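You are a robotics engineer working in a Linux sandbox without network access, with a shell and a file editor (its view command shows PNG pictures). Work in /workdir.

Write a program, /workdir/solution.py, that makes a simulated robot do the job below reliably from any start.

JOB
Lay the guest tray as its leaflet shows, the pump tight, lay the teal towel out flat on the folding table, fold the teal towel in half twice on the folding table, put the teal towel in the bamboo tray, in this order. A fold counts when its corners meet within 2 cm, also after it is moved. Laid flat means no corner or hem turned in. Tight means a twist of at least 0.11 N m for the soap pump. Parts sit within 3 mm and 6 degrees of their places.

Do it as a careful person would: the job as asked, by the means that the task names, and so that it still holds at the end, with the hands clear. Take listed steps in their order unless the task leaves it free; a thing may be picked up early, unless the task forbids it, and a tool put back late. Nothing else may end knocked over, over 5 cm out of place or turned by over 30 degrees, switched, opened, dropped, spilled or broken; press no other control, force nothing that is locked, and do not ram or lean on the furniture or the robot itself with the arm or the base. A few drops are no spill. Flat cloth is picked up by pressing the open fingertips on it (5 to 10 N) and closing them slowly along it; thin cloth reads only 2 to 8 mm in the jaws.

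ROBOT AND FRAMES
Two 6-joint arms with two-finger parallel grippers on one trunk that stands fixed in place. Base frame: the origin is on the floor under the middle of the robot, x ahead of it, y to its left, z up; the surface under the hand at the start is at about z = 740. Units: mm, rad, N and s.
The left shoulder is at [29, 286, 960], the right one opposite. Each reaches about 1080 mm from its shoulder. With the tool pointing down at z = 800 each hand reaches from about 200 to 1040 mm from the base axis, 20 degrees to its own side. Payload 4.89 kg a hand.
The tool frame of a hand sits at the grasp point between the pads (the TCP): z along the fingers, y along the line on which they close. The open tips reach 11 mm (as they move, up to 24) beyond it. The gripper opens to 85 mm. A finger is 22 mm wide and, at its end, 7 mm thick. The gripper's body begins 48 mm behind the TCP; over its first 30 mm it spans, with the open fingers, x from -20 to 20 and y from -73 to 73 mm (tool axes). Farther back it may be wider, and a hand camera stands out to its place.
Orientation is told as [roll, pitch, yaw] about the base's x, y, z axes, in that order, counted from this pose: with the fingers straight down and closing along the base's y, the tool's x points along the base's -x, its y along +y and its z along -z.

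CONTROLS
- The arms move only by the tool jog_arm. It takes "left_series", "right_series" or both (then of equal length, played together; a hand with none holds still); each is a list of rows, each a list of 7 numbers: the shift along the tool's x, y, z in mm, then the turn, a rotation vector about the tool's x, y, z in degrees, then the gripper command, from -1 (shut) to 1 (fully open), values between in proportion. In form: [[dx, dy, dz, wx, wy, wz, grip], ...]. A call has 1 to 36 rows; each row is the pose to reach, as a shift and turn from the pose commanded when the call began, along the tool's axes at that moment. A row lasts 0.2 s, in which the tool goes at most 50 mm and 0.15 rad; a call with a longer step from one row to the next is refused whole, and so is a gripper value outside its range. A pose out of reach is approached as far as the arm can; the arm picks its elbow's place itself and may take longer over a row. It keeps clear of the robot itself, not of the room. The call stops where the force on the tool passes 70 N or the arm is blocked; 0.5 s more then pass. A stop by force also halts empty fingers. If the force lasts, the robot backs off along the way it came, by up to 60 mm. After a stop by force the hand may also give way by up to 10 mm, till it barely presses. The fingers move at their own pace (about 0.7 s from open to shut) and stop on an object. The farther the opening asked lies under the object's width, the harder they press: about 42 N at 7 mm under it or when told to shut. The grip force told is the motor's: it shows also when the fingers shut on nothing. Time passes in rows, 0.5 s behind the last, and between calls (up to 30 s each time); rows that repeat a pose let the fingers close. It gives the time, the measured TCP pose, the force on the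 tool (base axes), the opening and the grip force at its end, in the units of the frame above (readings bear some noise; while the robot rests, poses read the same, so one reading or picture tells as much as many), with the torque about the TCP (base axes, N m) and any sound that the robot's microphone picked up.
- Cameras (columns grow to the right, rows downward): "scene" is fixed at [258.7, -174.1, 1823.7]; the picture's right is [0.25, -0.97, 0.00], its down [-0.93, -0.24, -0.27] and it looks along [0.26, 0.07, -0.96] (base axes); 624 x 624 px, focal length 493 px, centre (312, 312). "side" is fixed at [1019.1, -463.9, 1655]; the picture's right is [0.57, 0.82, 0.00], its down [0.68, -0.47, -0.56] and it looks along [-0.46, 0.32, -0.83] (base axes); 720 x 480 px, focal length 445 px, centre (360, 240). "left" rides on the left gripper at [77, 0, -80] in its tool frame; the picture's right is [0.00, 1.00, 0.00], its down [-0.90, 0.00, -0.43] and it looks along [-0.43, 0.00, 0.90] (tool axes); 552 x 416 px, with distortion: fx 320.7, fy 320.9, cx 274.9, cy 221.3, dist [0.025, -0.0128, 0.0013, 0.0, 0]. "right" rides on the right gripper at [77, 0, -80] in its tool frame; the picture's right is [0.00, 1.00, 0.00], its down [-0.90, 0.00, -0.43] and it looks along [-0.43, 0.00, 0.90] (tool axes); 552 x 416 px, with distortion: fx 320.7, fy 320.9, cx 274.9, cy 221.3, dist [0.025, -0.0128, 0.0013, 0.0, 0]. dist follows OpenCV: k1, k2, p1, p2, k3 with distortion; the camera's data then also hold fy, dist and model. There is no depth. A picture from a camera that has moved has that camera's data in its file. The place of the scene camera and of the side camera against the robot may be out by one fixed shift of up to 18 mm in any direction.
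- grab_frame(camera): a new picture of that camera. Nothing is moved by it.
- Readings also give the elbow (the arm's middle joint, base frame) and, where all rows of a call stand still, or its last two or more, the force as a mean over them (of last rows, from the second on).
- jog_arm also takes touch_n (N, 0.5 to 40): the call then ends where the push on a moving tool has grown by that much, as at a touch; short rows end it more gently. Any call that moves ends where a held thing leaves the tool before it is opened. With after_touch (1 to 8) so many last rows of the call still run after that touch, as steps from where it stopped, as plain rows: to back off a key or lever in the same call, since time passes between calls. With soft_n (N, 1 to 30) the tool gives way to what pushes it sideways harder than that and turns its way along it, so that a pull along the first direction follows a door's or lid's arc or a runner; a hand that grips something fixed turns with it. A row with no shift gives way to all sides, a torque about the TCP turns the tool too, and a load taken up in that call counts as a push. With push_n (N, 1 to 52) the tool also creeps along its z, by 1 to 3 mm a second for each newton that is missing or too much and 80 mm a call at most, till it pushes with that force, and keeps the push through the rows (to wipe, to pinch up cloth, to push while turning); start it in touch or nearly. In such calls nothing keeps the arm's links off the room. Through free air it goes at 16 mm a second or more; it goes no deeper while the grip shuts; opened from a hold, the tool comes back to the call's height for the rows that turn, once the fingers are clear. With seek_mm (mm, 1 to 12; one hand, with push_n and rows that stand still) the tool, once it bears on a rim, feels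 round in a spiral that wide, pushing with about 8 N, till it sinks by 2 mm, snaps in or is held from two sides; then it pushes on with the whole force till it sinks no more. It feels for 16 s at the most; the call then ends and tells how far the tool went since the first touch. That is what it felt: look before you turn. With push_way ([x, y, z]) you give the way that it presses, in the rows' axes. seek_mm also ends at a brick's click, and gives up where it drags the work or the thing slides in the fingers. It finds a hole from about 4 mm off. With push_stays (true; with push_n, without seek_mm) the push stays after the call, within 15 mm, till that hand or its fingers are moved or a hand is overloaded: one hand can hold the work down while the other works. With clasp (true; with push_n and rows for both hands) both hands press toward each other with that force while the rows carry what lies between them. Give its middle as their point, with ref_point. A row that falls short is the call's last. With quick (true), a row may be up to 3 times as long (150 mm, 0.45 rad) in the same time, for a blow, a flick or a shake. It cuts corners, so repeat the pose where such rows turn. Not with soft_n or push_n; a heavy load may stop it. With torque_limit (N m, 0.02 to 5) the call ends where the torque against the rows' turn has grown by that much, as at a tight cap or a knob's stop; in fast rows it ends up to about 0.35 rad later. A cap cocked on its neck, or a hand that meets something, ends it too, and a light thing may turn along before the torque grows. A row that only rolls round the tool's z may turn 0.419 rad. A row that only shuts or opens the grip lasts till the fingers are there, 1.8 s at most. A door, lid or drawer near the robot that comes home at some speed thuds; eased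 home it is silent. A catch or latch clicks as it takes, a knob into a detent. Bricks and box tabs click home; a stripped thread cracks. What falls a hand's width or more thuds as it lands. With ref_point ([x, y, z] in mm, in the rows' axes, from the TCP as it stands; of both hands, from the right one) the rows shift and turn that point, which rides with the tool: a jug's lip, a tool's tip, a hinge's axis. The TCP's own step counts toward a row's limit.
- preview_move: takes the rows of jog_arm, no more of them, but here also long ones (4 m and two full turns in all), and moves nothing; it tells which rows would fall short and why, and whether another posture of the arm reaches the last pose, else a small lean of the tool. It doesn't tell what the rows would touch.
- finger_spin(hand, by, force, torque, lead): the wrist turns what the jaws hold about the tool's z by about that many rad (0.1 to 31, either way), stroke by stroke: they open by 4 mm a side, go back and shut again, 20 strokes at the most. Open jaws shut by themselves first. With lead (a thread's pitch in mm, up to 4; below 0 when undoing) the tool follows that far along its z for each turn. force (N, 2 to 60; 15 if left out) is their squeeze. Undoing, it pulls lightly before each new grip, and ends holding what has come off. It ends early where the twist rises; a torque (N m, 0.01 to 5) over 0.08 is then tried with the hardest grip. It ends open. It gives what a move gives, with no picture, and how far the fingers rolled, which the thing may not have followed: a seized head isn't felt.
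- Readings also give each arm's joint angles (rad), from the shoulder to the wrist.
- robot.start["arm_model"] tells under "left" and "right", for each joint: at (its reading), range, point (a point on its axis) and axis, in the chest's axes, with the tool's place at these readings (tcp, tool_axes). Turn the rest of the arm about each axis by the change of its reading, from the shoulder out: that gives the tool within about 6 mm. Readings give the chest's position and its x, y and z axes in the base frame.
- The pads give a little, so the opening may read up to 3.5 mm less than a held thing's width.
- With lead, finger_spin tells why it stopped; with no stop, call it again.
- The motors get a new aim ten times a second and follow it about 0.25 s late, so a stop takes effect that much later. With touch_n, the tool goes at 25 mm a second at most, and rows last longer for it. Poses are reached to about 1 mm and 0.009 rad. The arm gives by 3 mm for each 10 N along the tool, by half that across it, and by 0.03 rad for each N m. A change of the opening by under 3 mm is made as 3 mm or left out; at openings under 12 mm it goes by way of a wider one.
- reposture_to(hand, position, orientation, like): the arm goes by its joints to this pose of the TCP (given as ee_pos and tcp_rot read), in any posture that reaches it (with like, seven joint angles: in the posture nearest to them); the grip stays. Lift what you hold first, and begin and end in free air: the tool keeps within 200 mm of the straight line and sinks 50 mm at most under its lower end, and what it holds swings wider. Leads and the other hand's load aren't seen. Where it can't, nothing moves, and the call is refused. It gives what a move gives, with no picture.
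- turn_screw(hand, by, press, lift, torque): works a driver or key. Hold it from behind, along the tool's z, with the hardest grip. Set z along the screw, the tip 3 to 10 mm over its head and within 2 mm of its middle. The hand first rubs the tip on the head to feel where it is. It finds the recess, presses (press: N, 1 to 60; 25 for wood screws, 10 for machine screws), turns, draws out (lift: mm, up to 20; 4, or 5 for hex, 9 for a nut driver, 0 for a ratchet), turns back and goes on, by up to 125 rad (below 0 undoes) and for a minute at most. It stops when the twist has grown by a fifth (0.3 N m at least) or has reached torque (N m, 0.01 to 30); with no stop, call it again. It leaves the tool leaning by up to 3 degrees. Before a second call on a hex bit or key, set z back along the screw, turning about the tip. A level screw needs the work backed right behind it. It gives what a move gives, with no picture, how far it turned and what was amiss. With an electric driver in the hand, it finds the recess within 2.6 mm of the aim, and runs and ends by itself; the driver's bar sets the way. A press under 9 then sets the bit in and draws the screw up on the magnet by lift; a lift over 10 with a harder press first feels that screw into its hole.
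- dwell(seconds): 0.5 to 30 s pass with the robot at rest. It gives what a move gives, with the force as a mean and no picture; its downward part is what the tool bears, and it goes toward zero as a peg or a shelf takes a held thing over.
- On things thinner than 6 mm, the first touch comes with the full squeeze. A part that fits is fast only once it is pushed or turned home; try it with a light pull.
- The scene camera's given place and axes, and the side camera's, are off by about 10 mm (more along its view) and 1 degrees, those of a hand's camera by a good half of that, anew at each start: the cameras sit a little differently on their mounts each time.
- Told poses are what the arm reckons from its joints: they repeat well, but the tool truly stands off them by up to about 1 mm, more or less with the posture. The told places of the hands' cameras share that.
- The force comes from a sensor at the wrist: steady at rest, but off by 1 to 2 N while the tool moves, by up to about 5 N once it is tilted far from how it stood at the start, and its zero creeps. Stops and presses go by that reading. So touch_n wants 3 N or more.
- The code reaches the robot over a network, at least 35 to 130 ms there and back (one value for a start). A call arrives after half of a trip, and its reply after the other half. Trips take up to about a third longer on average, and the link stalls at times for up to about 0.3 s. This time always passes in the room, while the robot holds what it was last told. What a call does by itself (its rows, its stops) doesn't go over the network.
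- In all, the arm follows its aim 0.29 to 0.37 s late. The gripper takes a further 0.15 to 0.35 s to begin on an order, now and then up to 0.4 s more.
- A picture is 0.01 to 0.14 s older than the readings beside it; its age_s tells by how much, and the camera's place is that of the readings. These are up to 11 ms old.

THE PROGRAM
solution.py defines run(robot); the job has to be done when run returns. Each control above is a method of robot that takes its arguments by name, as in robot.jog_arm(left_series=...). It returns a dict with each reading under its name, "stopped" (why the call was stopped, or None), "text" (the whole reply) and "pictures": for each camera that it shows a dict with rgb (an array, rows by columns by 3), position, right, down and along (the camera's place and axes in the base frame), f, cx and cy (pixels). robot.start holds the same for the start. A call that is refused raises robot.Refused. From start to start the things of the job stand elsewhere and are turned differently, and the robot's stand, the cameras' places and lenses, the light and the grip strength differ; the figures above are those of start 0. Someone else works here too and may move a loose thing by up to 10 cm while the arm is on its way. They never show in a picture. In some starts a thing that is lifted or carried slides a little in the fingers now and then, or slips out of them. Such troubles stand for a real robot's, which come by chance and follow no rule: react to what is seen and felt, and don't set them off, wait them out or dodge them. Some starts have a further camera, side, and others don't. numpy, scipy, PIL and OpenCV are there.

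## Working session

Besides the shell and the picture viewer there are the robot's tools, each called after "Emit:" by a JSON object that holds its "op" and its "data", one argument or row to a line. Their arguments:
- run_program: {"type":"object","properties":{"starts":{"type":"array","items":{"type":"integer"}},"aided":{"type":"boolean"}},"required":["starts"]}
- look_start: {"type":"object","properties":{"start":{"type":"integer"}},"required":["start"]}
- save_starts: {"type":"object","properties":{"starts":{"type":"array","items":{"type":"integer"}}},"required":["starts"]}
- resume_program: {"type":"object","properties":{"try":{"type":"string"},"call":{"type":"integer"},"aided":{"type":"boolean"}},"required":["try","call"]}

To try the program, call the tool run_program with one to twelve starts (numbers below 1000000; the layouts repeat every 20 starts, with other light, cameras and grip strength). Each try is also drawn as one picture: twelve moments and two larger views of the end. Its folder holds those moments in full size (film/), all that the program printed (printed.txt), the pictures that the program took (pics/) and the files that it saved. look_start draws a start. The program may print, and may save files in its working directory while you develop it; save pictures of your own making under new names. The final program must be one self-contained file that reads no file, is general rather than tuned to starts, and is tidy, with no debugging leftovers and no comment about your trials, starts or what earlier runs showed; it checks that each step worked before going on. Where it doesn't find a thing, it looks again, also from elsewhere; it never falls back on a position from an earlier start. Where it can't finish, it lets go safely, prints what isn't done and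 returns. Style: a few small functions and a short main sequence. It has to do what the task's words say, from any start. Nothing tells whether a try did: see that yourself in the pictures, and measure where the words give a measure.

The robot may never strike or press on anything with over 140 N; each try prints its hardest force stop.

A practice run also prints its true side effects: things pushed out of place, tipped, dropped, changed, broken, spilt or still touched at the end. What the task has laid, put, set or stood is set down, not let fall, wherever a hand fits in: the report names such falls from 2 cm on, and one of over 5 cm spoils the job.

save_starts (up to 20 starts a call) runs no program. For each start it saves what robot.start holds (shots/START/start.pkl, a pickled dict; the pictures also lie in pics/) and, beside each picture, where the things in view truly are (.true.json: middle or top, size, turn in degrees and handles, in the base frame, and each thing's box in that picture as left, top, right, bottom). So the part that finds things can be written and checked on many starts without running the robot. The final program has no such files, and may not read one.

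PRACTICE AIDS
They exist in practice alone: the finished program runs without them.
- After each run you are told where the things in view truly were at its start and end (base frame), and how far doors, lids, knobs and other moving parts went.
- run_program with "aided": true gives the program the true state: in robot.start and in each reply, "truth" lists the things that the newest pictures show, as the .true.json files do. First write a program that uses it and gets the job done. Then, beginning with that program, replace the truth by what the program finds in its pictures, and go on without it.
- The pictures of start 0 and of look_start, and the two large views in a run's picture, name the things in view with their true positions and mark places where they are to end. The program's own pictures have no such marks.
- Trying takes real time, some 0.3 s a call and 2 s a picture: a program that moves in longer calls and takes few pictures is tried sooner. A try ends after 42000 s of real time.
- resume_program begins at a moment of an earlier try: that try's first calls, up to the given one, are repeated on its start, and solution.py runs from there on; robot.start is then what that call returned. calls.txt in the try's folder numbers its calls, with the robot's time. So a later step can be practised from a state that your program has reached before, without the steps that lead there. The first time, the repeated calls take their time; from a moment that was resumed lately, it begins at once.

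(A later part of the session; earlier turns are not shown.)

```bash
cd /workdir; grep -A1 " tap " runs/039_start154/log.txt | awk '/ tap /{printf "%s%s ", $3,$4; next} / at /{print $2,$3,"tilt",$4}' | head -46 | paste - - - | cut -c1-150; grep -E "lying grip|handed|drop |close" runs/039_start154/log.txt | head; for s in 146 153 155; do echo == $s; grep -A1 " tap " runs/039_start$s/log.txt | awk '/ tap /{printf "%s%s ", $3,$4; next} / at /{print $2,$3,"tilt",$4}' | head -13 | paste - - - | cut -c1-150; done
```

```text
[0,3] [-0.6, 3.2] tilt 2	[0.0,0.0] [1.4, 1.2] tilt 2	[-0.52,0.24] [1.4, 0.2] tilt 2
[0.09,-0.49] [1.4, 0.2] tilt 2	[0.74,0.48] [-0.6, 1.2] tilt 2	[-1.38,-0.12] [2.4, 1.2] tilt 2
[1.32,-0.42] [-0.6, 0.2] tilt 2	[-0.45,0.83] [0.4, 1.2] tilt 2	[-0.85,-0.82] [2.4, 0.2] tilt 2
[1.86,0.34] [-0.6, -0.8] tilt 2	[-1.94,0.4] [1.4, 2.2] tilt 1	[0.94,-1.0] [0.4, -0.8] tilt 2
[0.69,1.11] [-0.6, 1.2] tilt 2	[-2.1,-0.61] [2.4, 0.2] tilt 1	[2.47,-0.27] [-1.6, -0.8] tilt 2
[-1.51,1.07] [1.4, 2.2] tilt 1	[-0.35,-1.34] [1.4, -0.7] tilt 1	[2.14,0.9] [-1.6, 0.3] tilt 2
[-2.88,0.06] [3.4, 1.2] tilt 1	[2.11,-1.05] [-0.6, -1.8] tilt 1	[-0.14,1.52] [0.4, 2.2] tilt 1
[-2.0,-1.2] [3.4, 0.2] tilt 1	[3.18,0.22] [-1.6, -0.8] tilt 1	[-2.7,0.94] [2.4, 2.2] tilt 1
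[0.74,-1.64] [0.4, -1.8] tilt 1	[1.7,1.49] [-1.6, 0.3] tilt 1	[-3.33,-0.53] [3.4, 1.3] tilt 1
[3.24,-0.75] [-1.6, -1.7] tilt 1	[-1.41,1.68] [0.4, 3.3] tilt 1	[-1.25,-1.74] [2.4, -0.8] tilt 1
[3.33,0.88] [-2.6, -0.8] tilt 0	[-3.71,0.49] [3.4, 2.3] tilt 1	[2.11,-1.64] [-0.6, -1.8] tilt 1
[0.67,1.95] [-1.6, 1.3] tilt 0	[-3.18,-1.23] [3.4, 1.3] tilt 0	[4.07,-0.17] [-3.6, -1.7] tilt 0
[-2.82,1.52] [1.4, 3.3] tilt 0	[0.03,-2.1] [1.4, -1.7] tilt 0	[2.86,1.58] [-3.6, 0.3] tilt 0
[-4.3,-0.2] [4.4, 2.3] tilt 0	[3.49,-1.32] [-2.6, -2.7] tilt 0	[-0.8,2.18] [-0.6, 2.3] tilt 0
[-2.38,-1.9] [3.4, -0.7] tilt 0	[4.37,0.6] [-4.6, -1.7] tilt 0	[-4.09,1.04] [3.4, 3.3] tilt 0
[1.62,-2.18] [0.4, -2.7] tilt 0		
 182.8 close [571.68, 270.07, 761.85] [-0.98, 0.18, -0.06] 0.97
 196.5 lying grip 58 True -11.67
 203.2 lying grip 30 True 8.01
 270.8 close [660.13, 137.27, 755.74] [-0.99, -0.11, -0.02] 0.97
 290.6 lying grip 58 False 13.83
 308.7 handed [1.9, 0.9, -0.3] [-0.2, 0.5, 0.4]
 326.2 drop 0 0 False [-0.23, -0.43, 40.0]
== 146
[0,3] [0.9, 4.2] tilt 0	[0.0,0.0] [0.9, 1.2] tilt 0	[-0.52,0.24] [1.9, 2.2] tilt 0
[0.09,-0.49] [0.9, 0.2] tilt 0	[0.74,0.48] [0.9, 2.2] tilt 0	[-1.38,-0.12] [2.9, 0.2] tilt 0
[1.32,-0.42] [0.9, 0.2] tilt 0	[-0.45,0.83] [0.9, 1.2] tilt 0	[-0.85,-0.82] [2.9, 1.2] tilt 0
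[1.86,0.34] [-1.1, 0.2] tilt 0	[-1.94,0.4] [2.9, 1.2] tilt 0	[0.94,-1.0] [-0.1, 0.2] tilt 0
== 153
[0,3] [0.4, 0.7] tilt 2	[0.0,0.0] [1.4, -2.3] tilt 2	[-0.52,0.24] [1.4, -0.3] tilt 2
[0.09,-0.49] [0.4, -3.3] tilt 1	[0.74,0.48] [0.4, -2.3] tilt 1	[-1.38,-0.12] [2.4, -1.3] tilt 1
[1.32,-0.42] [0.4, -1.3] tilt 2	[-0.45,0.83] [1.4, -1.3] tilt 1	[-0.85,-0.82] [2.4, -2.3] tilt 1
[1.86,0.34] [-0.6, -1.3] tilt 1	[-1.94,0.4] [3.4, -0.3] tilt 1	[0.94,-1.0] [0.4, -3.2] tilt 1
[0.69,1.11] [-0.6, 0.8] tilt 1		
== 155
[0,3] [0.5, 3.0] tilt 3	[0.0,0.0] [-1.5, 1.9] tilt 4	[-0.52,0.24] [-1.5, 1.0] tilt 4
[0.09,-0.49] [-1.5, 1.9] tilt 4	[0.74,0.48] [-1.5, 3.0] tilt 4	[-1.38,-0.12] [-0.5, 0.9] tilt 2
[0,3] [-1.6, 2.0] tilt 0	[0.0,0.0] [-0.6, -0.0] tilt 0	[-0.52,0.24] [-0.6, -0.0] tilt 0
[0,3] [-1.6, 3.2] tilt 0	[0.0,0.0] [0.4, 0.2] tilt 0	
```

```bash
cd /workdir && wc -l src/*.py && cat src/a_base.py src/b_view.py src/d_rig.py
```

```text
   63 src/a_base.py
   49 src/b_view.py
  132 src/c_fit.py
  150 src/c_pump.py
   42 src/c_table.py
  165 src/d_rig.py
  104 src/e_survey.py
  142 src/f_parts.py
  249 src/g_pump.py
  117 src/h_outline.py
  135 src/i_cloth.py
  158 src/j_towel.py
   35 src/z_main.py
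 1541 total
"""Lays the guest tray, flattens and folds the teal towel, and puts it in the bamboo tray."""
from collections import namedtuple
from contextlib import suppress
from itertools import combinations, cycle, product

import cv2
import numpy as np
from numpy.linalg import norm
from scipy import ndimage
from scipy.optimize import least_squares
from scipy.spatial.transform import Rotation

HANDS = ("left", "right")
TABLE = 740.0
UP = np.array([0.0, 0.0, 1.0])


class Trouble(Exception):
    """A step did not work."""


# ---------------------------------------------------------------- geometry

def unit(v):
    return np.asarray(v, float) / max(norm(v), 1e-9)


def at(xy, z):
    return np.array([xy[0], xy[1], z], float)


def heading(angle):
    return np.array([np.cos(angle), np.sin(angle)])


def bearing(v):
    return np.arctan2(v[1], v[0])


def across(v):
    return np.array([-v[1], v[0]])


def wrap(angle, period=2 * np.pi, near=0.0):
    return (angle - near + period / 2) % period - period / 2 + near


def turn(vector):
    return Rotation.from_rotvec(vector).as_matrix()


def tool_axes(yaw=0.0, pitch=0.0, roll=0.0):
    return Rotation.from_euler("xyz", [roll, pitch, yaw]).as_matrix() @ np.diag([-1.0, 1.0, -1.0])


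def axes_of(pose):
    """A pose is x, y, z of a thing's foot, its yaw and, if it leans, its pitch and roll."""
    return Rotation.from_euler("ZYX", [*pose[3:], 0, 0][:3]).as_matrix()


def placed(points, pose):
    """Points of a thing's own frame in the base frame."""
    return np.asarray(points, float) @ axes_of(pose).T + pose[:3]


# ---------------------------------------------------------------- pictures

class View:
    """An undistorted hand-camera picture; mount is the camera's measured offset (mm, rad)."""

    def __init__(self, picture, mount, shut=False):
        self.focal = np.array([picture["f"], picture.get("fy", picture["f"])])
        self.centre = np.array([picture["cx"], picture["cy"]])
        lens = np.r_[np.c_[np.diag(self.focal), self.centre], [UP]]
        height, width = picture["rgb"].shape[:2]
        maps = cv2.initUndistortRectifyMap(lens, np.array(picture.get("dist", np.zeros(5)), float), None,
                                           lens, (width, height), cv2.CV_32FC1)
        self.rgb = cv2.remap(picture["rgb"].astype(np.float32), *maps, cv2.INTER_LINEAR,
                             borderMode=cv2.BORDER_REPLICATE)
        self.told = np.array(picture["position"]), np.c_[picture["right"], picture["down"], picture["along"]]
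        self.mount = mount
        column, row = maps
        aside = abs(column - width / 2)
        fingers = (row > 262) & (aside < row - 205 if shut else aside > 100)
        self.clear = ~fingers & (np.minimum(column, row) > 2) & (column < width - 3) & (row < height - 3)

    def frame(self):
        origin, axes = self.told
        return origin + axes @ self.mount[:3], axes @ turn(self.mount[3:])

    def project(self, points):
        origin, axes = self.frame()
        seen = (points - origin) @ axes
        return seen[..., :2] / np.maximum(seen[..., 2:], 1) * self.focal + self.centre

    def scale(self, points):
        """Pixels per mm at these points."""
        origin, axes = self.frame()
        return self.focal[0] / np.maximum((points - origin) @ axes[:, 2], 1)

    def level(self, colour):
        return colour(*self.rgb.transpose(2, 0, 1))

    def on_level(self, pixels, z):
        origin, axes = self.frame()
        flat = (np.asarray(pixels, float) - self.centre) / self.focal
        rays = flat @ axes[:, :2].T + axes[:, 2]
        return origin + rays * (z - origin[2]) / np.minimum(rays[..., 2:], -0.05)

    def sample(self, image, pixels):
        """Values of an image at a 2-D array of pixels; zero outside it."""
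        return cv2.remap(image.astype(np.float32), pixels.astype(np.float32), None, cv2.INTER_LINEAR)


# ---------------------------------------------------------------- the arms

CAMERA = np.array([77.0, 0.0, -80.0])
SIDE = {"left": 1, "right": -1}
OTHER = {"left": "right", "right": "left"}
SHOULDER = {hand: np.array([60.0, 420.0 * SIDE[hand]]) for hand in HANDS}
PARK = {hand: np.array([600.0, 550.0 * SIDE[hand], 1250.0]) for hand in HANDS}
CLEAR = TABLE + 190


def spare_reach(hand, point):
    """How much farther out than point the hand reaches with the tool pointing down."""
    return 925 - (point[..., 2] - TABLE) ** 2 / 1400 - norm(point[..., :2] - SHOULDER[hand], axis=-1)


def nearer_hand(point):
    return "left" if point[1] > 0 else "right"


def swing(hand, point):
    """The tool's yaw at point when the wrist is in the middle of its range."""
    way = point[:2] - SHOULDER[hand]
    return bearing(way) + SIDE[hand] * np.arcsin(min(140 / norm(way), 1))


def tip_reach(opening):
    """How far the fingertips stand beyond the TCP at this opening."""
    return 24 - 13 * (opening / 85) ** 2.2


def split_axes(axes, near):
    """Tool axes as a lean (rotation vector about x and y) and a yaw close to near."""
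    normal = np.cross(-UP, axes[:, 2])
    lean = unit(normal) * np.arctan2(norm(normal), -axes[2, 2])
    return np.r_[lean[:2], wrap(bearing(-turn(-lean) @ axes[:, 0]), near=near)]


def view_pose(target, distance, yaw=0.0, lean=0.0):
    """The tool pose from which the camera sees target above the fingers."""
    axes = tool_axes(yaw, lean)
    return target - axes @ (distance * unit([-0.2, 0, 0.98]) + CAMERA), axes


class Rig:
    """The robot, its latest readings and what it has found out about its cameras and the table."""

    def __init__(self, robot):
        self.robot, self.state = robot, robot.start
        self.opening = {hand: 85.0 for hand in HANDS}
        self.mount = {hand: np.zeros(6) for hand in HANDS}
        self.places, self.load, self.bare, self.free, self.spot = {}, None, None, np.inf, None

    def jog(self, **arguments):
        """Tells whether the move ended at a touch that was asked for; any other stop is trouble."""
        self.state = self.robot.jog_arm(**arguments)
        stopped = self.state["stopped"]
        if stopped and ("left the tool" in stopped or not {"touch_n", "torque_limit", "seek_mm"} & set(arguments)):
            raise Trouble(stopped)
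        return bool(stopped)

    def steps(self, hand, steps, **options):
        """Plays shifts and turns given in the tool's own axes."""
        return self.jog(**{hand + "_series": [[*step, self.opening[hand] / 42.5 - 1] for step in steps]}, **options)

    def position(self, hand):
        return np.array(self.state[hand + "_ee_pos"], float)

    def axes(self, hand):
        return tool_axes(*self.state[hand + "_tcp_rot"][::-1])

    def yaw(self, hand):
        """The tool's yaw as the joints give it, not wrapped round."""
        joints = self.state[hand + "_joint angles"]
        return SIDE[hand] * (joints[6] - joints[0])

    def width(self, hand):
        return self.state[hand + "_gripper_width"]

    def force(self, hand):
        return np.array(self.state[hand + "_wrist_force"], float)

    def twisting(self, hand):
        return self.state[hand + "_ft_torque"][2]

    def look(self, hand):
        picture = self.robot.grab_frame(camera=hand)["pictures"][hand]
        return View(picture, self.mount[hand], shut=self.width(hand) < 40)

    def plan(self, stages, pace):
        """Poses in small steps through stages, each a dict of hand: (position, axes); None keeps a value."""
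        hands = list(stages[0])
        now = np.array([np.r_[self.position(hand), split_axes(self.axes(hand), self.yaw(hand))] for hand in hands])
        steps = []
        for stage in stages:
            goal = now.copy()
            for row, hand in zip(goal, hands):
                position, axes = stage[hand]
                row[:3] = row[:3] if position is None else position
                row[3:] = row[3:] if axes is None else split_axes(axes, swing(hand, row))
                row[5] = np.clip(row[5], swing(hand, row) - 3, swing(hand, row) + 3)
            way = goal - now
            count = max(norm(way[:, :3], axis=1).max() / pace, norm(way[:, 3:], axis=1).max() / 0.11, 1)
            steps += list(np.linspace(now, goal, int(np.ceil(count)) + 1)[1:])
            now = goal
        return {hand: [(s[k, :3], turn(at(s[k, 3:], 0)) @ tool_axes(s[k, 5])) for s in steps]
                for k, hand in enumerate(hands)}

    def rows(self, hand, poses):
        position, axes = self.position(hand), self.axes(hand)
        return [[*(p - position) @ axes, *Rotation.from_matrix(axes.T @ a).as_rotvec(degrees=True),
                 self.opening[hand] / 42.5 - 1] for p, a in poses]

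    def follow(self, *stages, pace=45, **options):
        """Moves through the stages; tells whether a touch ended the move."""
        plan = self.plan(stages, pace)
        return any(self.jog(**{hand + "_series": self.rows(hand, plan[hand][first:first + 36]) for hand in plan}, **options)
                   for first in range(0, len(next(iter(plan.values()))), 36))

    def move(self, hand, position=None, axes=None, **options):
        return self.follow({hand: (position, axes)}, **options)

    def shift(self, hand, way, **options):
        return self.move(hand, self.position(hand) + way, **options)

    def settle(self, hand, position, axes, depth=0.0):
        """Works off the error of the point at this depth along the tool."""
        for _ in range(5):
            now, frame = self.position(hand), self.axes(hand)
            miss = position - now + depth * (axes - frame)[:, 2]
            twist = Rotation.from_matrix(frame.T @ axes).as_rotvec()[2]
            if norm(miss) > 15:
                raise Trouble("the arm does not get there")
            if norm(miss[:2]) < 0.35 and abs(miss[2]) < 1 and abs(twist) < 0.006:
                break
            self.move(hand, now + 0.6 * miss, frame @ turn(UP * 0.6 * twist))

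    def grip(self, hand, opening, **options):
        self.opening[hand] = opening
        self.steps(hand, np.zeros((1, 6)), **options)
        return self.width(hand)

    def fly(self, hand, position, axes):
        """Goes up, across and down to a pose."""
        now = self.position(hand)
        high = max(min(now[2], position[2]), CLEAR)
        self.follow({hand: (at(now, max(now[2], high)), None)},
                    {hand: (at(position, max(position[2], high)), axes)}, {hand: (position, axes)})

    def park(self, hand):
        if norm(self.position(hand) - PARK[hand]) > 20:
            self.fly(hand, PARK[hand], tool_axes())

    def travel(self, hand, position, axes):
        self.park(OTHER[hand])
        self.fly(hand, position, axes)

    def glance(self, hand, target, distance, yaw=0.0, lean=0.0):
        """Takes the hand's camera to where it sees target, and returns its picture."""
        position, axes = view_pose(target, distance, yaw, lean)
        position[:2] += unit(SHOULDER[hand] - position[:2]) * max(0, 10 + 250 * lean - spare_reach(hand, position))
        self.opening[hand] = 85
        self.travel(hand, position, axes)
        return self.look(hand)
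```

```bash
cd /workdir && cat src/e_survey.py src/f_parts.py src/z_main.py
```

```text
# ---------------------------------------------------------------- finding things

def lookouts(near):
    """Places to look at: near first, then the whole table."""
    spots = [np.array(spot, float) for spot in product((430, 680), (-520, -180, 160, 500))]
    return [at(spot, TABLE + 20) for spot in [near, *sorted(spots, key=lambda spot: norm(spot - near[:2]))]]


def search(rig, shape, *others):
    """A rough pose of the shape, or of one of its other looks, wherever it is on the table."""
    guess = rig.places.get(shape.name)
    for lean, spot in product((0.1, -0.3), lookouts(np.array([550.0, 0.0]) if guess is None else guess)):
        view = rig.glance(nearer_hand(spot), spot, 430, 0, lean)
        for look in (shape, *others):
            pose = detect([view], look, TABLE + 2 * (shape is not TRAY))
            if pose is not None:
                return pose
    raise Trouble(f"the {shape.name} is not to be seen")


def overview(rig):
    """Four pictures that cover the table; notes where it is bare."""
    views = []
    for pitch in (0.33, -0.1):
        rig.opening = {hand: 85.0 for hand in HANDS}
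        rig.follow({hand: (at(rig.position(hand), max(rig.position(hand)[2], CLEAR)), None) for hand in HANDS},
                   {hand: (np.array([610, 265 * SIDE[hand], 1270]), tool_axes(0, pitch)) for hand in HANDS})
        views += [rig.look(hand) for hand in HANDS]
    rig.bare = bare_table(views)
    return views


def measure_camera(rig, hand, shapes, distance):
    """Finds how the hand's camera really sits, from pictures of things taken from several sides."""
    poses = np.array([rig.places[shape.name] for shape in shapes])
    target = at(poses.mean(0), TABLE + 20)
    rig.mount[hand][:] = 0
    views = [rig.glance(hand, target, distance * share, yaw, lean)
             for yaw, lean, share in ((-1.2, 0, 1), (0, -0.2, 0.95), (0, 0.2, 0.7), (1.2, 0, 1), (np.pi / 2, 0.1, 0.7))]
    found = [(shape, detect(views[1:2], shape, pose[2], pose)) for shape, pose in zip(shapes, poses)]
    found = [(shape, pose) for shape, pose in found if pose is not None]
    poses, share = calibrate(views, found) if found else ([], 0)
    note("calibration", hand, share, rig.mount[hand] * [1, 1, 1, 1000, 1000, 1000], len(found))
    if share < 0.55 or norm(rig.mount[hand][3:]) > 0.08:
        rig.mount[hand][:] = 0
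        raise Trouble(f"the {hand} camera's pictures do not agree")
    rig.places.update({shape.name: pose for (shape, _), pose in zip(found, poses)})


def survey(rig):
    """Finds the trays' things and the bare table, and measures both hand cameras."""
    views = overview(rig)
    for shape in (TRAY, BOTTLE, DISH, SOAP):
        pose = detect(views, shape, TABLE + 4 * (shape is not TRAY))
        rig.places[shape.name] = search(rig, shape) if pose is None else pose
    measure_camera(rig, "right", [TRAY], 430)
    measure_camera(rig, "left", [BOTTLE, DISH, SOAP], 330)
    rig.places["pump"] = rig.places[DISH.name]


def close_views(rig, hand, target):
    return [rig.glance(hand, target, 240, 0, lean) for lean in (0.15, -0.3)]


def locate(rig, shape, choose_hand):
    """The hand that is to take a part, and the part's shape and pose as it rests, from two close pictures."""
    for _ in range(4):
        guess = rig.places[shape.name]
        hand = choose_hand(guess)
        look, pose, share = fit_part(close_views(rig, hand, guess[:3] + UP * shape.size[2]), shape, guess)
        note("locate", shape.name, hand, look.size, pose, share)
        rig.places[shape.name] = pose[:4] if share > 0.5 else search(rig, shape, *toppled(shape))
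        if share > 0.5 and norm(pose[:2] - guess[:2]) < 50 and choose_hand(pose) == hand:
            return hand, look, pose
    raise Trouble(f"the {shape.name} is not seen well enough to be gripped")


def top_is_ahead(rig, hand, shape, pose):
    """Whether a toppled part's top is toward its x: of its two ends, the top has more to be seen on it."""
    face = np.insert(table_grid((0, 0), 36, 2), 0, 50, axis=2) * shape.size / 100 + UP * shape.size[2] / 2

    def detail(end):
        view = rig.glance(hand, pose[:3], 280, pose[3] + np.pi * (end > 0), -0.5)
        value = norm(view.sample(slopes(view), view.project(placed(face * [end, 1, 1], pose))), axis=2).mean()
        note("detail", end, 100 * value)
        return value

    return detail(1) > detail(-1)


def view_tray(rig):
    """Takes the bamboo tray's pose anew."""
    for _ in range(3):
        tray = rig.places[TRAY.name]
        views = [rig.glance("right", placed([ahead, 0, 20], tray), distance, tray[3] + yaw, lean)
                 for ahead, distance, yaw, lean in ((90, 280, 0, -0.25), (60, 300, np.pi / 2, 0))]
        pose, share = fit_pose(views, TRAY, tray)
        note("tray", pose, share)
        rig.places[TRAY.name] = pose if share > 0.6 else search(rig, TRAY)
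        if share > 0.6:
            return pose
    raise Trouble("the bamboo tray is not seen well enough")


# ---------------------------------------------------------------- bottle, dish and soap

Part = namedtuple("Part", "shape place rim grip")
BOTTLE_PART = Part(BOTTLE, (110.9, 60, 5), 15, 62)
DISH_PART = Part(DISH, (110.9, -42, 5), 15, 34)
SOAP_PART = Part(SOAP, (110.9, -42, 27), 5, 30)
ABOVE = TABLE + 120


def far_limit(rig):
    """How far ahead the table is free of the leaflet."""
    return rig.places[TRAY.name][0] + 175


def free_spot(rig, hands):
    """The roomiest spot of bare table that these hands reach."""
    cells = np.insert(CELLS, 2, CLEAR + 50, axis=2)
    spare = np.min([spare_reach(hand, cells) for hand in hands], 0)
    worth = room(rig.bare) - 0.03 * abs(CELLS[..., 1]) + np.minimum(spare - 20, 0) - 0.5 * (CELLS[..., 0] - far_limit(rig) + 110).clip(0)
    return CELLS[np.unravel_index(worth.argmax(), worth.shape)]


def let_go(rig, hand):
    rig.grip(hand, min(85, rig.width(hand) + 16))
    rig.move(hand, at(rig.position(hand), max(rig.position(hand)[2] + 60, CLEAR)))


def set_aside(rig, hand, tipped=False):
    """Puts what the hand holds on a free spot that both hands reach, tipped over toward the camera's side up if asked."""
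    spot = free_spot(rig, HANDS)
    axes = tool_axes(SIDE[hand] * np.pi / 2, 1.1) if tipped else tool_axes(rig.yaw(hand))
    position = at(spot - 35 * axes[:2, 2], ABOVE)
    rig.travel(hand, position, axes)
    rig.places[rig.load] = np.r_[spot, TABLE, rig.places[rig.load][3:]]
    rig.move(hand, at(position, TABLE + 10), touch_n=4)
    let_go(rig, hand)


def free_hands(rig):
    """Sets down whatever is still held, lifts both hands clear and looks over the table."""
    for hand in HANDS:
        with suppress(Trouble, rig.robot.Refused):
            if rig.load and rig.opening[hand] == 0 and rig.width(hand) > 2:
                set_aside(rig, hand)
        let_go(rig, hand)
    overview(rig)


def squeeze(rig, hand, width):
    """Shuts the fingers on a thing of this width."""
    if abs(rig.grip(hand, 0) - width + 1) > 3:
        note("width", rig.width(hand), width)
        rig.grip(hand, min(85, width + 20))
        raise Trouble("the fingers did not close on the thing")


def close_on(rig, hand, position, axes, width, slack=0.0):
    """Lowers the open hand round a thing of this width, to within slack of position, and grips it."""
    rig.opening[hand] = min(85, width + 22)
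    rig.travel(hand, position - max(45, ABOVE - position[2]) * axes[:, 2], axes)
    if rig.move(hand, position, axes, touch_n=6):
        short = (position - rig.position(hand)) @ axes[:, 2] + 3
        if short > slack + 3:
            raise Trouble("the fingers met something on their way down")
        position = position - short * axes[:, 2]
    rig.settle(hand, position, axes)
    squeeze(rig, hand, width)


def insert(rig, hand, part):
    """Lowers the held part into its place, feeling for it if it meets the rim."""
    tray = rig.places[TRAY.name]
    seat, axes = placed(part.place, tray) + UP * part.grip, tool_axes(tray[3] + np.pi / 2)
    rig.travel(hand, at(seat, CLEAR), axes)
    rig.move(hand, seat + UP * (part.rim + 25), axes)
    if not rig.move(hand, seat + UP * (part.rim + 3), axes, touch_n=6):
        rig.settle(hand, seat + UP * (part.rim + 3), axes, part.grip)
        rig.shift(hand, -UP * (part.rim + 12), touch_n=6)
    note("inserted", part.shape.name, rig.position(hand) - seat)
    if part.rim > 10 and rig.position(hand)[2] > seat[2] + 7:
        rig.steps(hand, np.zeros((3, 6)), push_n=10, seek_mm=4)
        note("sought", rig.position(hand) - seat, rig.state["stopped"])
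    if rig.position(hand)[2] > seat[2] + 12:
        rig.move(hand, at(seat, CLEAR))
        rig.places[part.shape.name][3] = tray[3]
        set_aside(rig, hand)
        raise Trouble(f"the {part.shape.name} did not go into its place")
    rig.places[part.shape.name] = np.r_[placed(part.place, tray), tray[3]]
    let_go(rig, hand)


def is_seated(rig, part):
    tray = view_tray(rig)
    showing = part.shape._replace(size=np.subtract(part.shape.size, UP * part.rim))
    goal = np.r_[placed(part.place, tray) + UP * part.rim, tray[3]]
    pose, share = fit_pose(close_views(rig, "right", goal[:3] + UP * showing.size[2]), showing, goal, 1)
    note("seated", part.shape.name, (pose - goal) * [1, 1, 1, 57.3], share)
    rig.places[part.shape.name] = (pose + goal) / 2 - np.r_[UP * part.rim, 0]
    return share > 0.5 and norm(pose[:2] - goal[:2]) < 2.5 and pose[2] < goal[2] + 6 and abs(pose[3] - goal[3]) < 0.08


def carrier(point):
    """The hand that takes a thing from point: the right one if it reaches that far."""
    return "right" if spare_reach("right", at(point, CLEAR)) > 10 else "left"


def upright_grip(part, pose, crosswise):
    """Height, width and tool axes of a grip, in the part's frame."""
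    yaw = wrap(pose[3], np.pi / 2 if part.shape is BOTTLE else np.pi) - pose[3]
    return part.grip, part.shape.size[crosswise], tool_axes(yaw if crosswise else yaw + np.pi / 2)


def toppled_grip(shape, top_ahead, reverse):
    """Likewise for a toppled part, with the camera on the side of its top, or else on the other."""
    return max(shape.size[2] - 14, 30), shape.size[1], tool_axes(np.pi * (top_ahead != reverse), 0 if reverse else -0.2)


def lift_part(rig, part, choose_hand=carrier, other_way=False, aside=0):
    """Lifts the part; gives the hand if it can set the part in as it holds it, or else moves the part to a free spot."""
    hand, shape, pose = locate(rig, part.shape, choose_hand)
    lying = shape is not part.shape
    height, width, axes = (toppled_grip(shape, top_is_ahead(rig, hand, shape, pose), other_way) if lying
                           else upright_grip(part, pose, other_way))
    too_far = spare_reach(hand, at(placed(part.place, rig.places[TRAY.name]), CLEAR)) < 10
    ready = not (lying or other_way or aside or too_far or norm(pose[4:]) > 0.05)
    slack = 0 if ready else max(shape.size[2] - height + tip_reach(width) - 14, 0)
    close_on(rig, hand, placed(UP * height + aside * axes[:, 0], pose), axes_of([*pose[:4], *pose[4:].clip(-0.3, 0.3)]) @ axes, width, slack)
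    rig.move(hand, at(pose, CLEAR))
    return hand if ready else set_aside(rig, hand, tipped=lying and not other_way)


def lay_part(rig, part, ways):
    """Brings a part to its place in the bamboo tray; ways gives the hand and grip that each try begins with."""
    rig.load = part.shape.name
    view_tray(rig)
    hand = lift_part(rig, part, *next(ways)) or lift_part(rig, part) or lift_part(rig, part)
    if hand:
        insert(rig, hand, part)
    if not (hand and is_seated(rig, part)):
        raise Trouble(f"the {part.shape.name} does not sit in its place")


# ---------------------------------------------------------------- the job

def attempt(rig, tries, recover, step, *arguments):
    """Repeats a step until it has worked, freeing the hands after each trouble; tells whether it did."""
    for _ in range(tries):
        try:
            step(rig, *arguments)
            return True
        except Exception as trouble:
            note("trouble", step.__name__, repr(trouble), __import__("traceback").format_exc() if not isinstance(trouble, Trouble) else "")
            print("Trouble:", trouble)
            with suppress(Trouble, rig.robot.Refused):
                recover(rig)
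    return False


def run(robot):
    rig = Rig(robot)
    ways = [(carrier,), (carrier,), (carrier, True), (nearer_hand,), (carrier, False, 20), (nearer_hand, True, 20)]
    limits = np.linspace(16.5, 19.5, 14)
    steps = [("finding the things", 3, free_hands, survey),
             ("the bottle in its pocket", 8, free_hands, lay_part, BOTTLE_PART, cycle(ways)),
             ("the pump tight on the bottle", 8, free_hands, mount_pump),
             ("the dish in its pocket", 8, free_hands, lay_part, DISH_PART, cycle(ways)),
             ("the soap in the dish", 8, free_hands, lay_part, SOAP_PART, cycle(ways)),
             ("the towel folded and in the tray", len(limits), put_down_towel, fold_and_stow, iter(limits))]
    while steps and attempt(rig, *steps[0][1:]):
        note("done", steps[0][0])
        steps.pop(0)
    with suppress(Trouble, robot.Refused):
        for hand in HANDS:
            rig.park(hand)
    print("Not done: " + "; ".join(step[0] for step in steps) if steps else "The job is done.")
```

```bash
cd /workdir && cat src/g_pump.py; cat dev/build.sh; cat dev/ed.py
```

```text
# ---------------------------------------------------------------- mounting the pump

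COLLAR, COLLAR_WIDTH = 76.0, 30.0
TIP_IN_STAND, TIP_ON_NECK = TABLE + 14, TABLE + 37
THREAD = 4 * np.pi - 0.1
ROLL = np.array([0, 0, 0, 0, 0, 1.0])


def neck(rig):
    return rig.places[BOTTLE.name][:3]


def round_views(rig, hand, target, distance):
    return [rig.glance(hand, target, distance, yaw) for yaw in (0, -1, 1)]


def pump_on_bottle(rig):
    place = placed(BOTTLE_PART.place, view_tray(rig))
    views = round_views(rig, "right", at(place, TABLE + 110), 200)
    pump, value = max((standing_pump(views, place, TIP_ON_NECK + lift, 8) for lift in (-5, 2)), key=lambda pair: pair[1])
    note("on bottle", pump.tip - place, np.degrees(wrap(bearing(pump.spout) - rig.places[TRAY.name][3] - np.pi)), value)
    rig.places[BOTTLE.name][:2] = (pump.tip[:2] + place[:2]) / 2 if value > 0.38 else place[:2]
    return pump if value > 0.38 else None


def check_standing(rig, pump):
    """Looks closely with the hand that reaches the pump and, if possible, the bottle too."""
    hand = max(HANDS, key=lambda each: min(spare_reach(each, at(point, CLEAR + 30)) for point in (pump.tip, neck(rig))))
    hand = hand if spare_reach(hand, at(pump.tip, CLEAR + 30)) > 0 else OTHER[hand]
    return hand, *standing_pump(round_views(rig, hand, pump.tip + UP * 80, 200), pump.tip, TIP_IN_STAND, 15)


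def check_lying(rig, pump, limit):
    """Looks closely from above and from both sides."""
    middle = pump.tip + 40 * pump.axis
    hand = "left" if spare_reach("left", at(middle, CLEAR)) > 40 else "right"
    views = [rig.glance(hand, middle, 250, bearing(pump.axis) + quarter * np.pi / 2, lean)
             for quarter, lean in ((1, -0.3), (0, 0.15), (-1, -0.3))]
    return hand, *lying_pump(views, middle, limit)


def find_pump(rig):
    """The loose pump, standing or lying, and the hand that is to take it."""
    limit = far_limit(rig)
    for spot in lookouts(rig.places["pump"]):
        views = round_views(rig, nearer_hand(spot), spot, 400)
        pump, value = standing_pump(views, spot, TIP_IN_STAND, 150)
        note("standing", pump.tip, pump.spout, value)
        if value > 0.38 and norm(pump.tip[:2] - neck(rig)[:2]) > 40:
            hand, pump, value = check_standing(rig, pump)
            note("close", pump.tip, pump.spout, value)
            if value > 0.45:
                return pump, hand
        pump, value = lying_pump(views, spot, limit)
        note("lying", pump.tip, pump.axis, value)
        if value > 0.35:
            hand, pump, value = check_lying(rig, pump, limit)
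            note("close", pump.tip, pump.axis, value)
            if value > 0.55:
                return pump, hand
    raise Trouble("the pump is not to be seen")


def grip_collar(rig, hand, pump):
    close_on(rig, hand, pump.tip + UP * COLLAR, tool_axes(wrap(bearing(pump.spout), np.pi)), COLLAR_WIDTH)


def grip_lying(rig, hand, pump):
    """Grips the lying pump by its collar or else by its tube, wherever the fingers get well past it."""
    axes = tool_axes(bearing(pump.axis))
    for needed, (along, width) in product((7, 2), ((58, COLLAR_WIDTH), (30, 5), (10, 5))):
        point = pump.tip + along * pump.axis
        low = at(point, max(point[2] - 15, TABLE + 1) + tip_reach(width))
        rig.opening[hand] = width + 13
        rig.travel(hand, at(low, ABOVE), axes)
        touched = rig.move(hand, low, axes, touch_n=4)
        depth = point[2] + tip_reach(width) - rig.position(hand)[2]
        note("lying grip", along, touched, depth)
        if depth > needed:
            rig.shift(hand, UP * (1 + touched))
            squeeze(rig, hand, width)
            return width


def offer(rig, pump):
    """The left hand tilts the pump's head up toward the right shoulder; gives the pump as it then is."""
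    own = np.array([pump.tip - rig.position("left"), pump.axis, pump.spout]) @ rig.axes("left")
    own[:2, 1] = 0
    axes = tool_axes(-2.3, np.arcsin(pump.axis[2]) / 2 - np.pi / 4)
    rig.travel("left", at(free_spot(rig, HANDS), TABLE + 160) - axes @ (own[0] + COLLAR * own[1]), axes)
    tip, axis, spout = own @ rig.axes("left").T
    return Pump(rig.position("left") + tip, unit(axis), spout)


def hand_over(rig, pump):
    """The right hand takes the collar from the left one, crosswise, with its camera on the spout's side."""
    collar, front = pump.tip + COLLAR * pump.axis, rig.axes("left")[:, 1]
    front = front * np.sign(front @ pump.spout)
    axes = np.c_[front, np.cross(front, pump.axis), -pump.axis]
    rig.opening["right"] = COLLAR_WIDTH + 20
    rig.fly("right", collar + 55 * pump.axis, axes)
    rig.settle("right", collar + 55 * pump.axis, axes)
    try:
        if rig.move("right", collar, axes, touch_n=6):
            note("met", (rig.position("right") - collar) @ axes, rig.force("right") @ axes)
            raise Trouble("the right hand met something at the pump")
        rig.settle("right", collar, axes)
        squeeze(rig, "right", COLLAR_WIDTH)
    except Trouble:
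        rig.shift("right", 120 * pump.axis)
        raise
    note("handed", rig.force("left"), rig.force("right"))
    rig.grip("left", COLLAR_WIDTH + 14)
    rig.shift("left", -70 * rig.axes("left")[:, 2])
    return pump.spout @ rig.axes("right")


def take_pump(rig):
    """Gets the pump's collar into a hand that reaches the bottle; gives the hand and the spout's way in the tool's axes."""
    for _ in range(4):
        pump, hand = find_pump(rig)
        rig.places["pump"], rig.load = pump.tip, "pump"
        if pump.axis is UP:
            grip_collar(rig, hand, pump)
            rig.shift(hand, UP * 70)
            if spare_reach(hand, at(neck(rig), CLEAR + 20)) > 5:
                return hand, pump.spout @ rig.axes(hand)
            set_aside(rig, hand, tipped=True)
            continue
        width = grip_lying(rig, hand, pump)
        if width is None:
            raise Trouble("the fingers find no room round the pump")
        if hand == "left" and width == COLLAR_WIDTH:
            return "right", hand_over(rig, offer(rig, pump))
        set_aside(rig, hand)
    raise Trouble("no hand gets the pump to the bottle")


def drop_in(rig, hand, spout):
    """Lowers the pump's tube into the bottle; gives the hand and the tool's axes with which to set the pump on the neck."""
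    axes = tool_axes(np.clip(wrap(rig.places[TRAY.name][3] + THREAD + bearing(spout)), -1.6, 1.6))
    seat = at(neck(rig), TIP_ON_NECK + COLLAR)
    rig.travel(hand, seat + UP * 90, axes)
    for x, y in ((0, 0), (4, 0), (-4, 0), (0, 4), (0, -4), (8, 0), (-8, 0), (12, 0), (-12, 0)):
        over = seat + axes @ [x, y, -72]
        rig.move(hand, over, axes)
        rig.settle(hand, over, axes, COLLAR)
        touched = rig.shift(hand, -UP * 32, touch_n=3)
        note("drop", x, y, touched, rig.position(hand) - seat)
        if not touched:
            return hand, axes
        rig.move(hand, at(rig.position(hand), over[2]))
    set_aside(rig, hand, tipped=True)
    raise Trouble("the pump's tube did not go into the bottle")


def twist(rig, hand, angle):
    """Turns the held collar clockwise by angle; tells whether it became tight on the way."""
    goal, rest = rig.yaw(hand) - angle, rig.twisting(hand)
    turns = np.linspace(0, np.degrees(angle), int(abs(angle) / 0.12) + 2)[1:]
    if rig.steps(hand, np.outer(turns, ROLL), push_n=4, torque_limit=0.13):
        note("torque", np.degrees(rig.yaw(hand) - goal), rig.twisting(hand), rig.state["stopped"][:100])
        for _ in range(int((rig.yaw(hand) - goal) / 0.05)):
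            rig.steps(hand, [3 * ROLL] * 3)
            note("twist", np.degrees(rig.yaw(hand) - goal), rig.twisting(hand), rest)
            if rig.twisting(hand) - rest > 0.17:
                return True
    return False


def turn_collar(rig, hand, angle):
    """Turns the held collar clockwise by angle, half a turn to a grip; gives the turn at which it was tight, or 0."""
    place, way, turned = at(neck(rig), TIP_ON_NECK + COLLAR + 1), np.sign(angle), 0
    for _ in range(9):
        yaw = rig.yaw(hand)
        tight = twist(rig, hand, way * min(way * (angle - turned), max(way * yaw + 1.6, 1)))
        turned += yaw - rig.yaw(hand)
        note("stroke", np.degrees(turned), rig.position(hand) - place, rig.twisting(hand), tight)
        if tight or way * (angle - turned) < 0.03:
            break
        axes = tool_axes(wrap(rig.yaw(hand), np.pi, way * 0.7))
        rig.grip(hand, 85)
        rig.move(hand, place, axes)
        rig.settle(hand, place, axes)
        squeeze(rig, hand, COLLAR_WIDTH)
    return turned if tight else 0


def seat_collar(rig, hand, axes):
    """Taps the collar on the neck's rim, then at ever new points round the middle, till it sinks over the neck."""
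    over, heights = at(neck(rig), TIP_ON_NECK + COLLAR + 16), []
    for offset in [(0, 3)] + [heading(2.4 * k) * np.sqrt(k) * (0.7, 0.35) for k in range(45)]:
        point = over + axes @ at(offset, 0)
        rig.follow({hand: (at(rig.position(hand), over[2]), None)}, {hand: (point, axes)})
        rig.settle(hand, point, axes, 25)
        rig.shift(hand, -UP * 24, touch_n=3, pace=1.5)
        heights.append(rig.position(hand)[2])
        note("tap", np.array(offset), heights[-1] - TIP_ON_NECK - COLLAR)
        if len(heights) > 1 and heights[-1] < np.median(heights[:-1]) - 2.3:
            return
        over[2] = np.median(heights) + 3


def unscrew(rig, hand, extra=0.0):
    """Undoes the held pump, turning on by extra beyond the start of the thread, and lifts it just off the neck."""
    rig.steps(hand, np.outer([6, 12, 18, 24], -ROLL))
    turn_collar(rig, hand, -THREAD - extra)
    rig.steps(hand, np.outer(range(1, 9), [0, 0, -1, 0, 0, -5]))


def screw_on(rig, hand, axes):
    """Sets the pump on the neck and screws it down; takes it off again unless it is tight at the end of the thread."""
    rig.places["pump"], rig.load = neck(rig), None
    seat_collar(rig, hand, axes)
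    note("dropped")
    if turn_collar(rig, hand, THREAD + 2 * np.pi) < THREAD - np.pi / 2:
        unscrew(rig, hand)
        rig.load = "pump"
        rig.shift(hand, UP * 70)
        set_aside(rig, hand, tipped=True)
        raise Trouble("the pump does not get tight")
    let_go(rig, hand)


def spout_error(rig, pump):
    """How far anticlockwise the spout stands from pointing toward the tray's large compartment."""
    return wrap(bearing(-pump.spout) - rig.places[TRAY.name][3])


def take_off(rig, pump):
    """Unscrews the pump from the bottle; gives the hand and the tool's axes with which to set it on again."""
    grip_collar(rig, "right", pump)
    unscrew(rig, "right", wrap(-spout_error(rig, pump), near=np.pi - 0.2))
    return "right", tool_axes(rig.places[TRAY.name][3] + THREAD)


def mount_pump(rig):
    """Screws the pump tight on the bottle, and sets it on anew if its spout does not come to point as the leaflet shows."""
    rig.load = None
    pump = pump_on_bottle(rig) if norm(rig.places["pump"][:2] - neck(rig)[:2]) < 100 else None
    for _ in range(4):
        screw_on(rig, *(take_off(rig, pump) if pump else drop_in(rig, *take_pump(rig))))
        pump = pump_on_bottle(rig)
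        if not pump:
            raise Trouble("the pump is not seen on the bottle")
        if abs(spout_error(rig, pump)) < 0.09:
            break
#!/bin/bash
# no argument: final program; "full": all sources plus aids; else: sources without main, aids and the files
cd /workdir
if [ "$1" = full ]; then cat src/*.py dev/dbg.py dev/rec.py dev/full.py "${@:2}" > solution.py
elif [ -n "$1" ]; then cat $(ls src/*.py | grep -v z_main) dev/dbg.py "$@" > solution.py
else python3 dev/final.py > solution.py; fi
python3 -c "import ast;ast.parse(open('/workdir/solution.py').read())"
def sub(path, old, new):
    path='/workdir/src/'+path; s=open(path).read(); assert s.count(old)==1,(path,old,s.count(old)); open(path,'w').write(s.replace(old,new))
def cut(path, start, end, new):
    path='/workdir/src/'+path; s=open(path).read(); a=s.index(start); b=s.index(end,a) if end else len(s); open(path,'w').write(s[:a]+new+s[b:])
```

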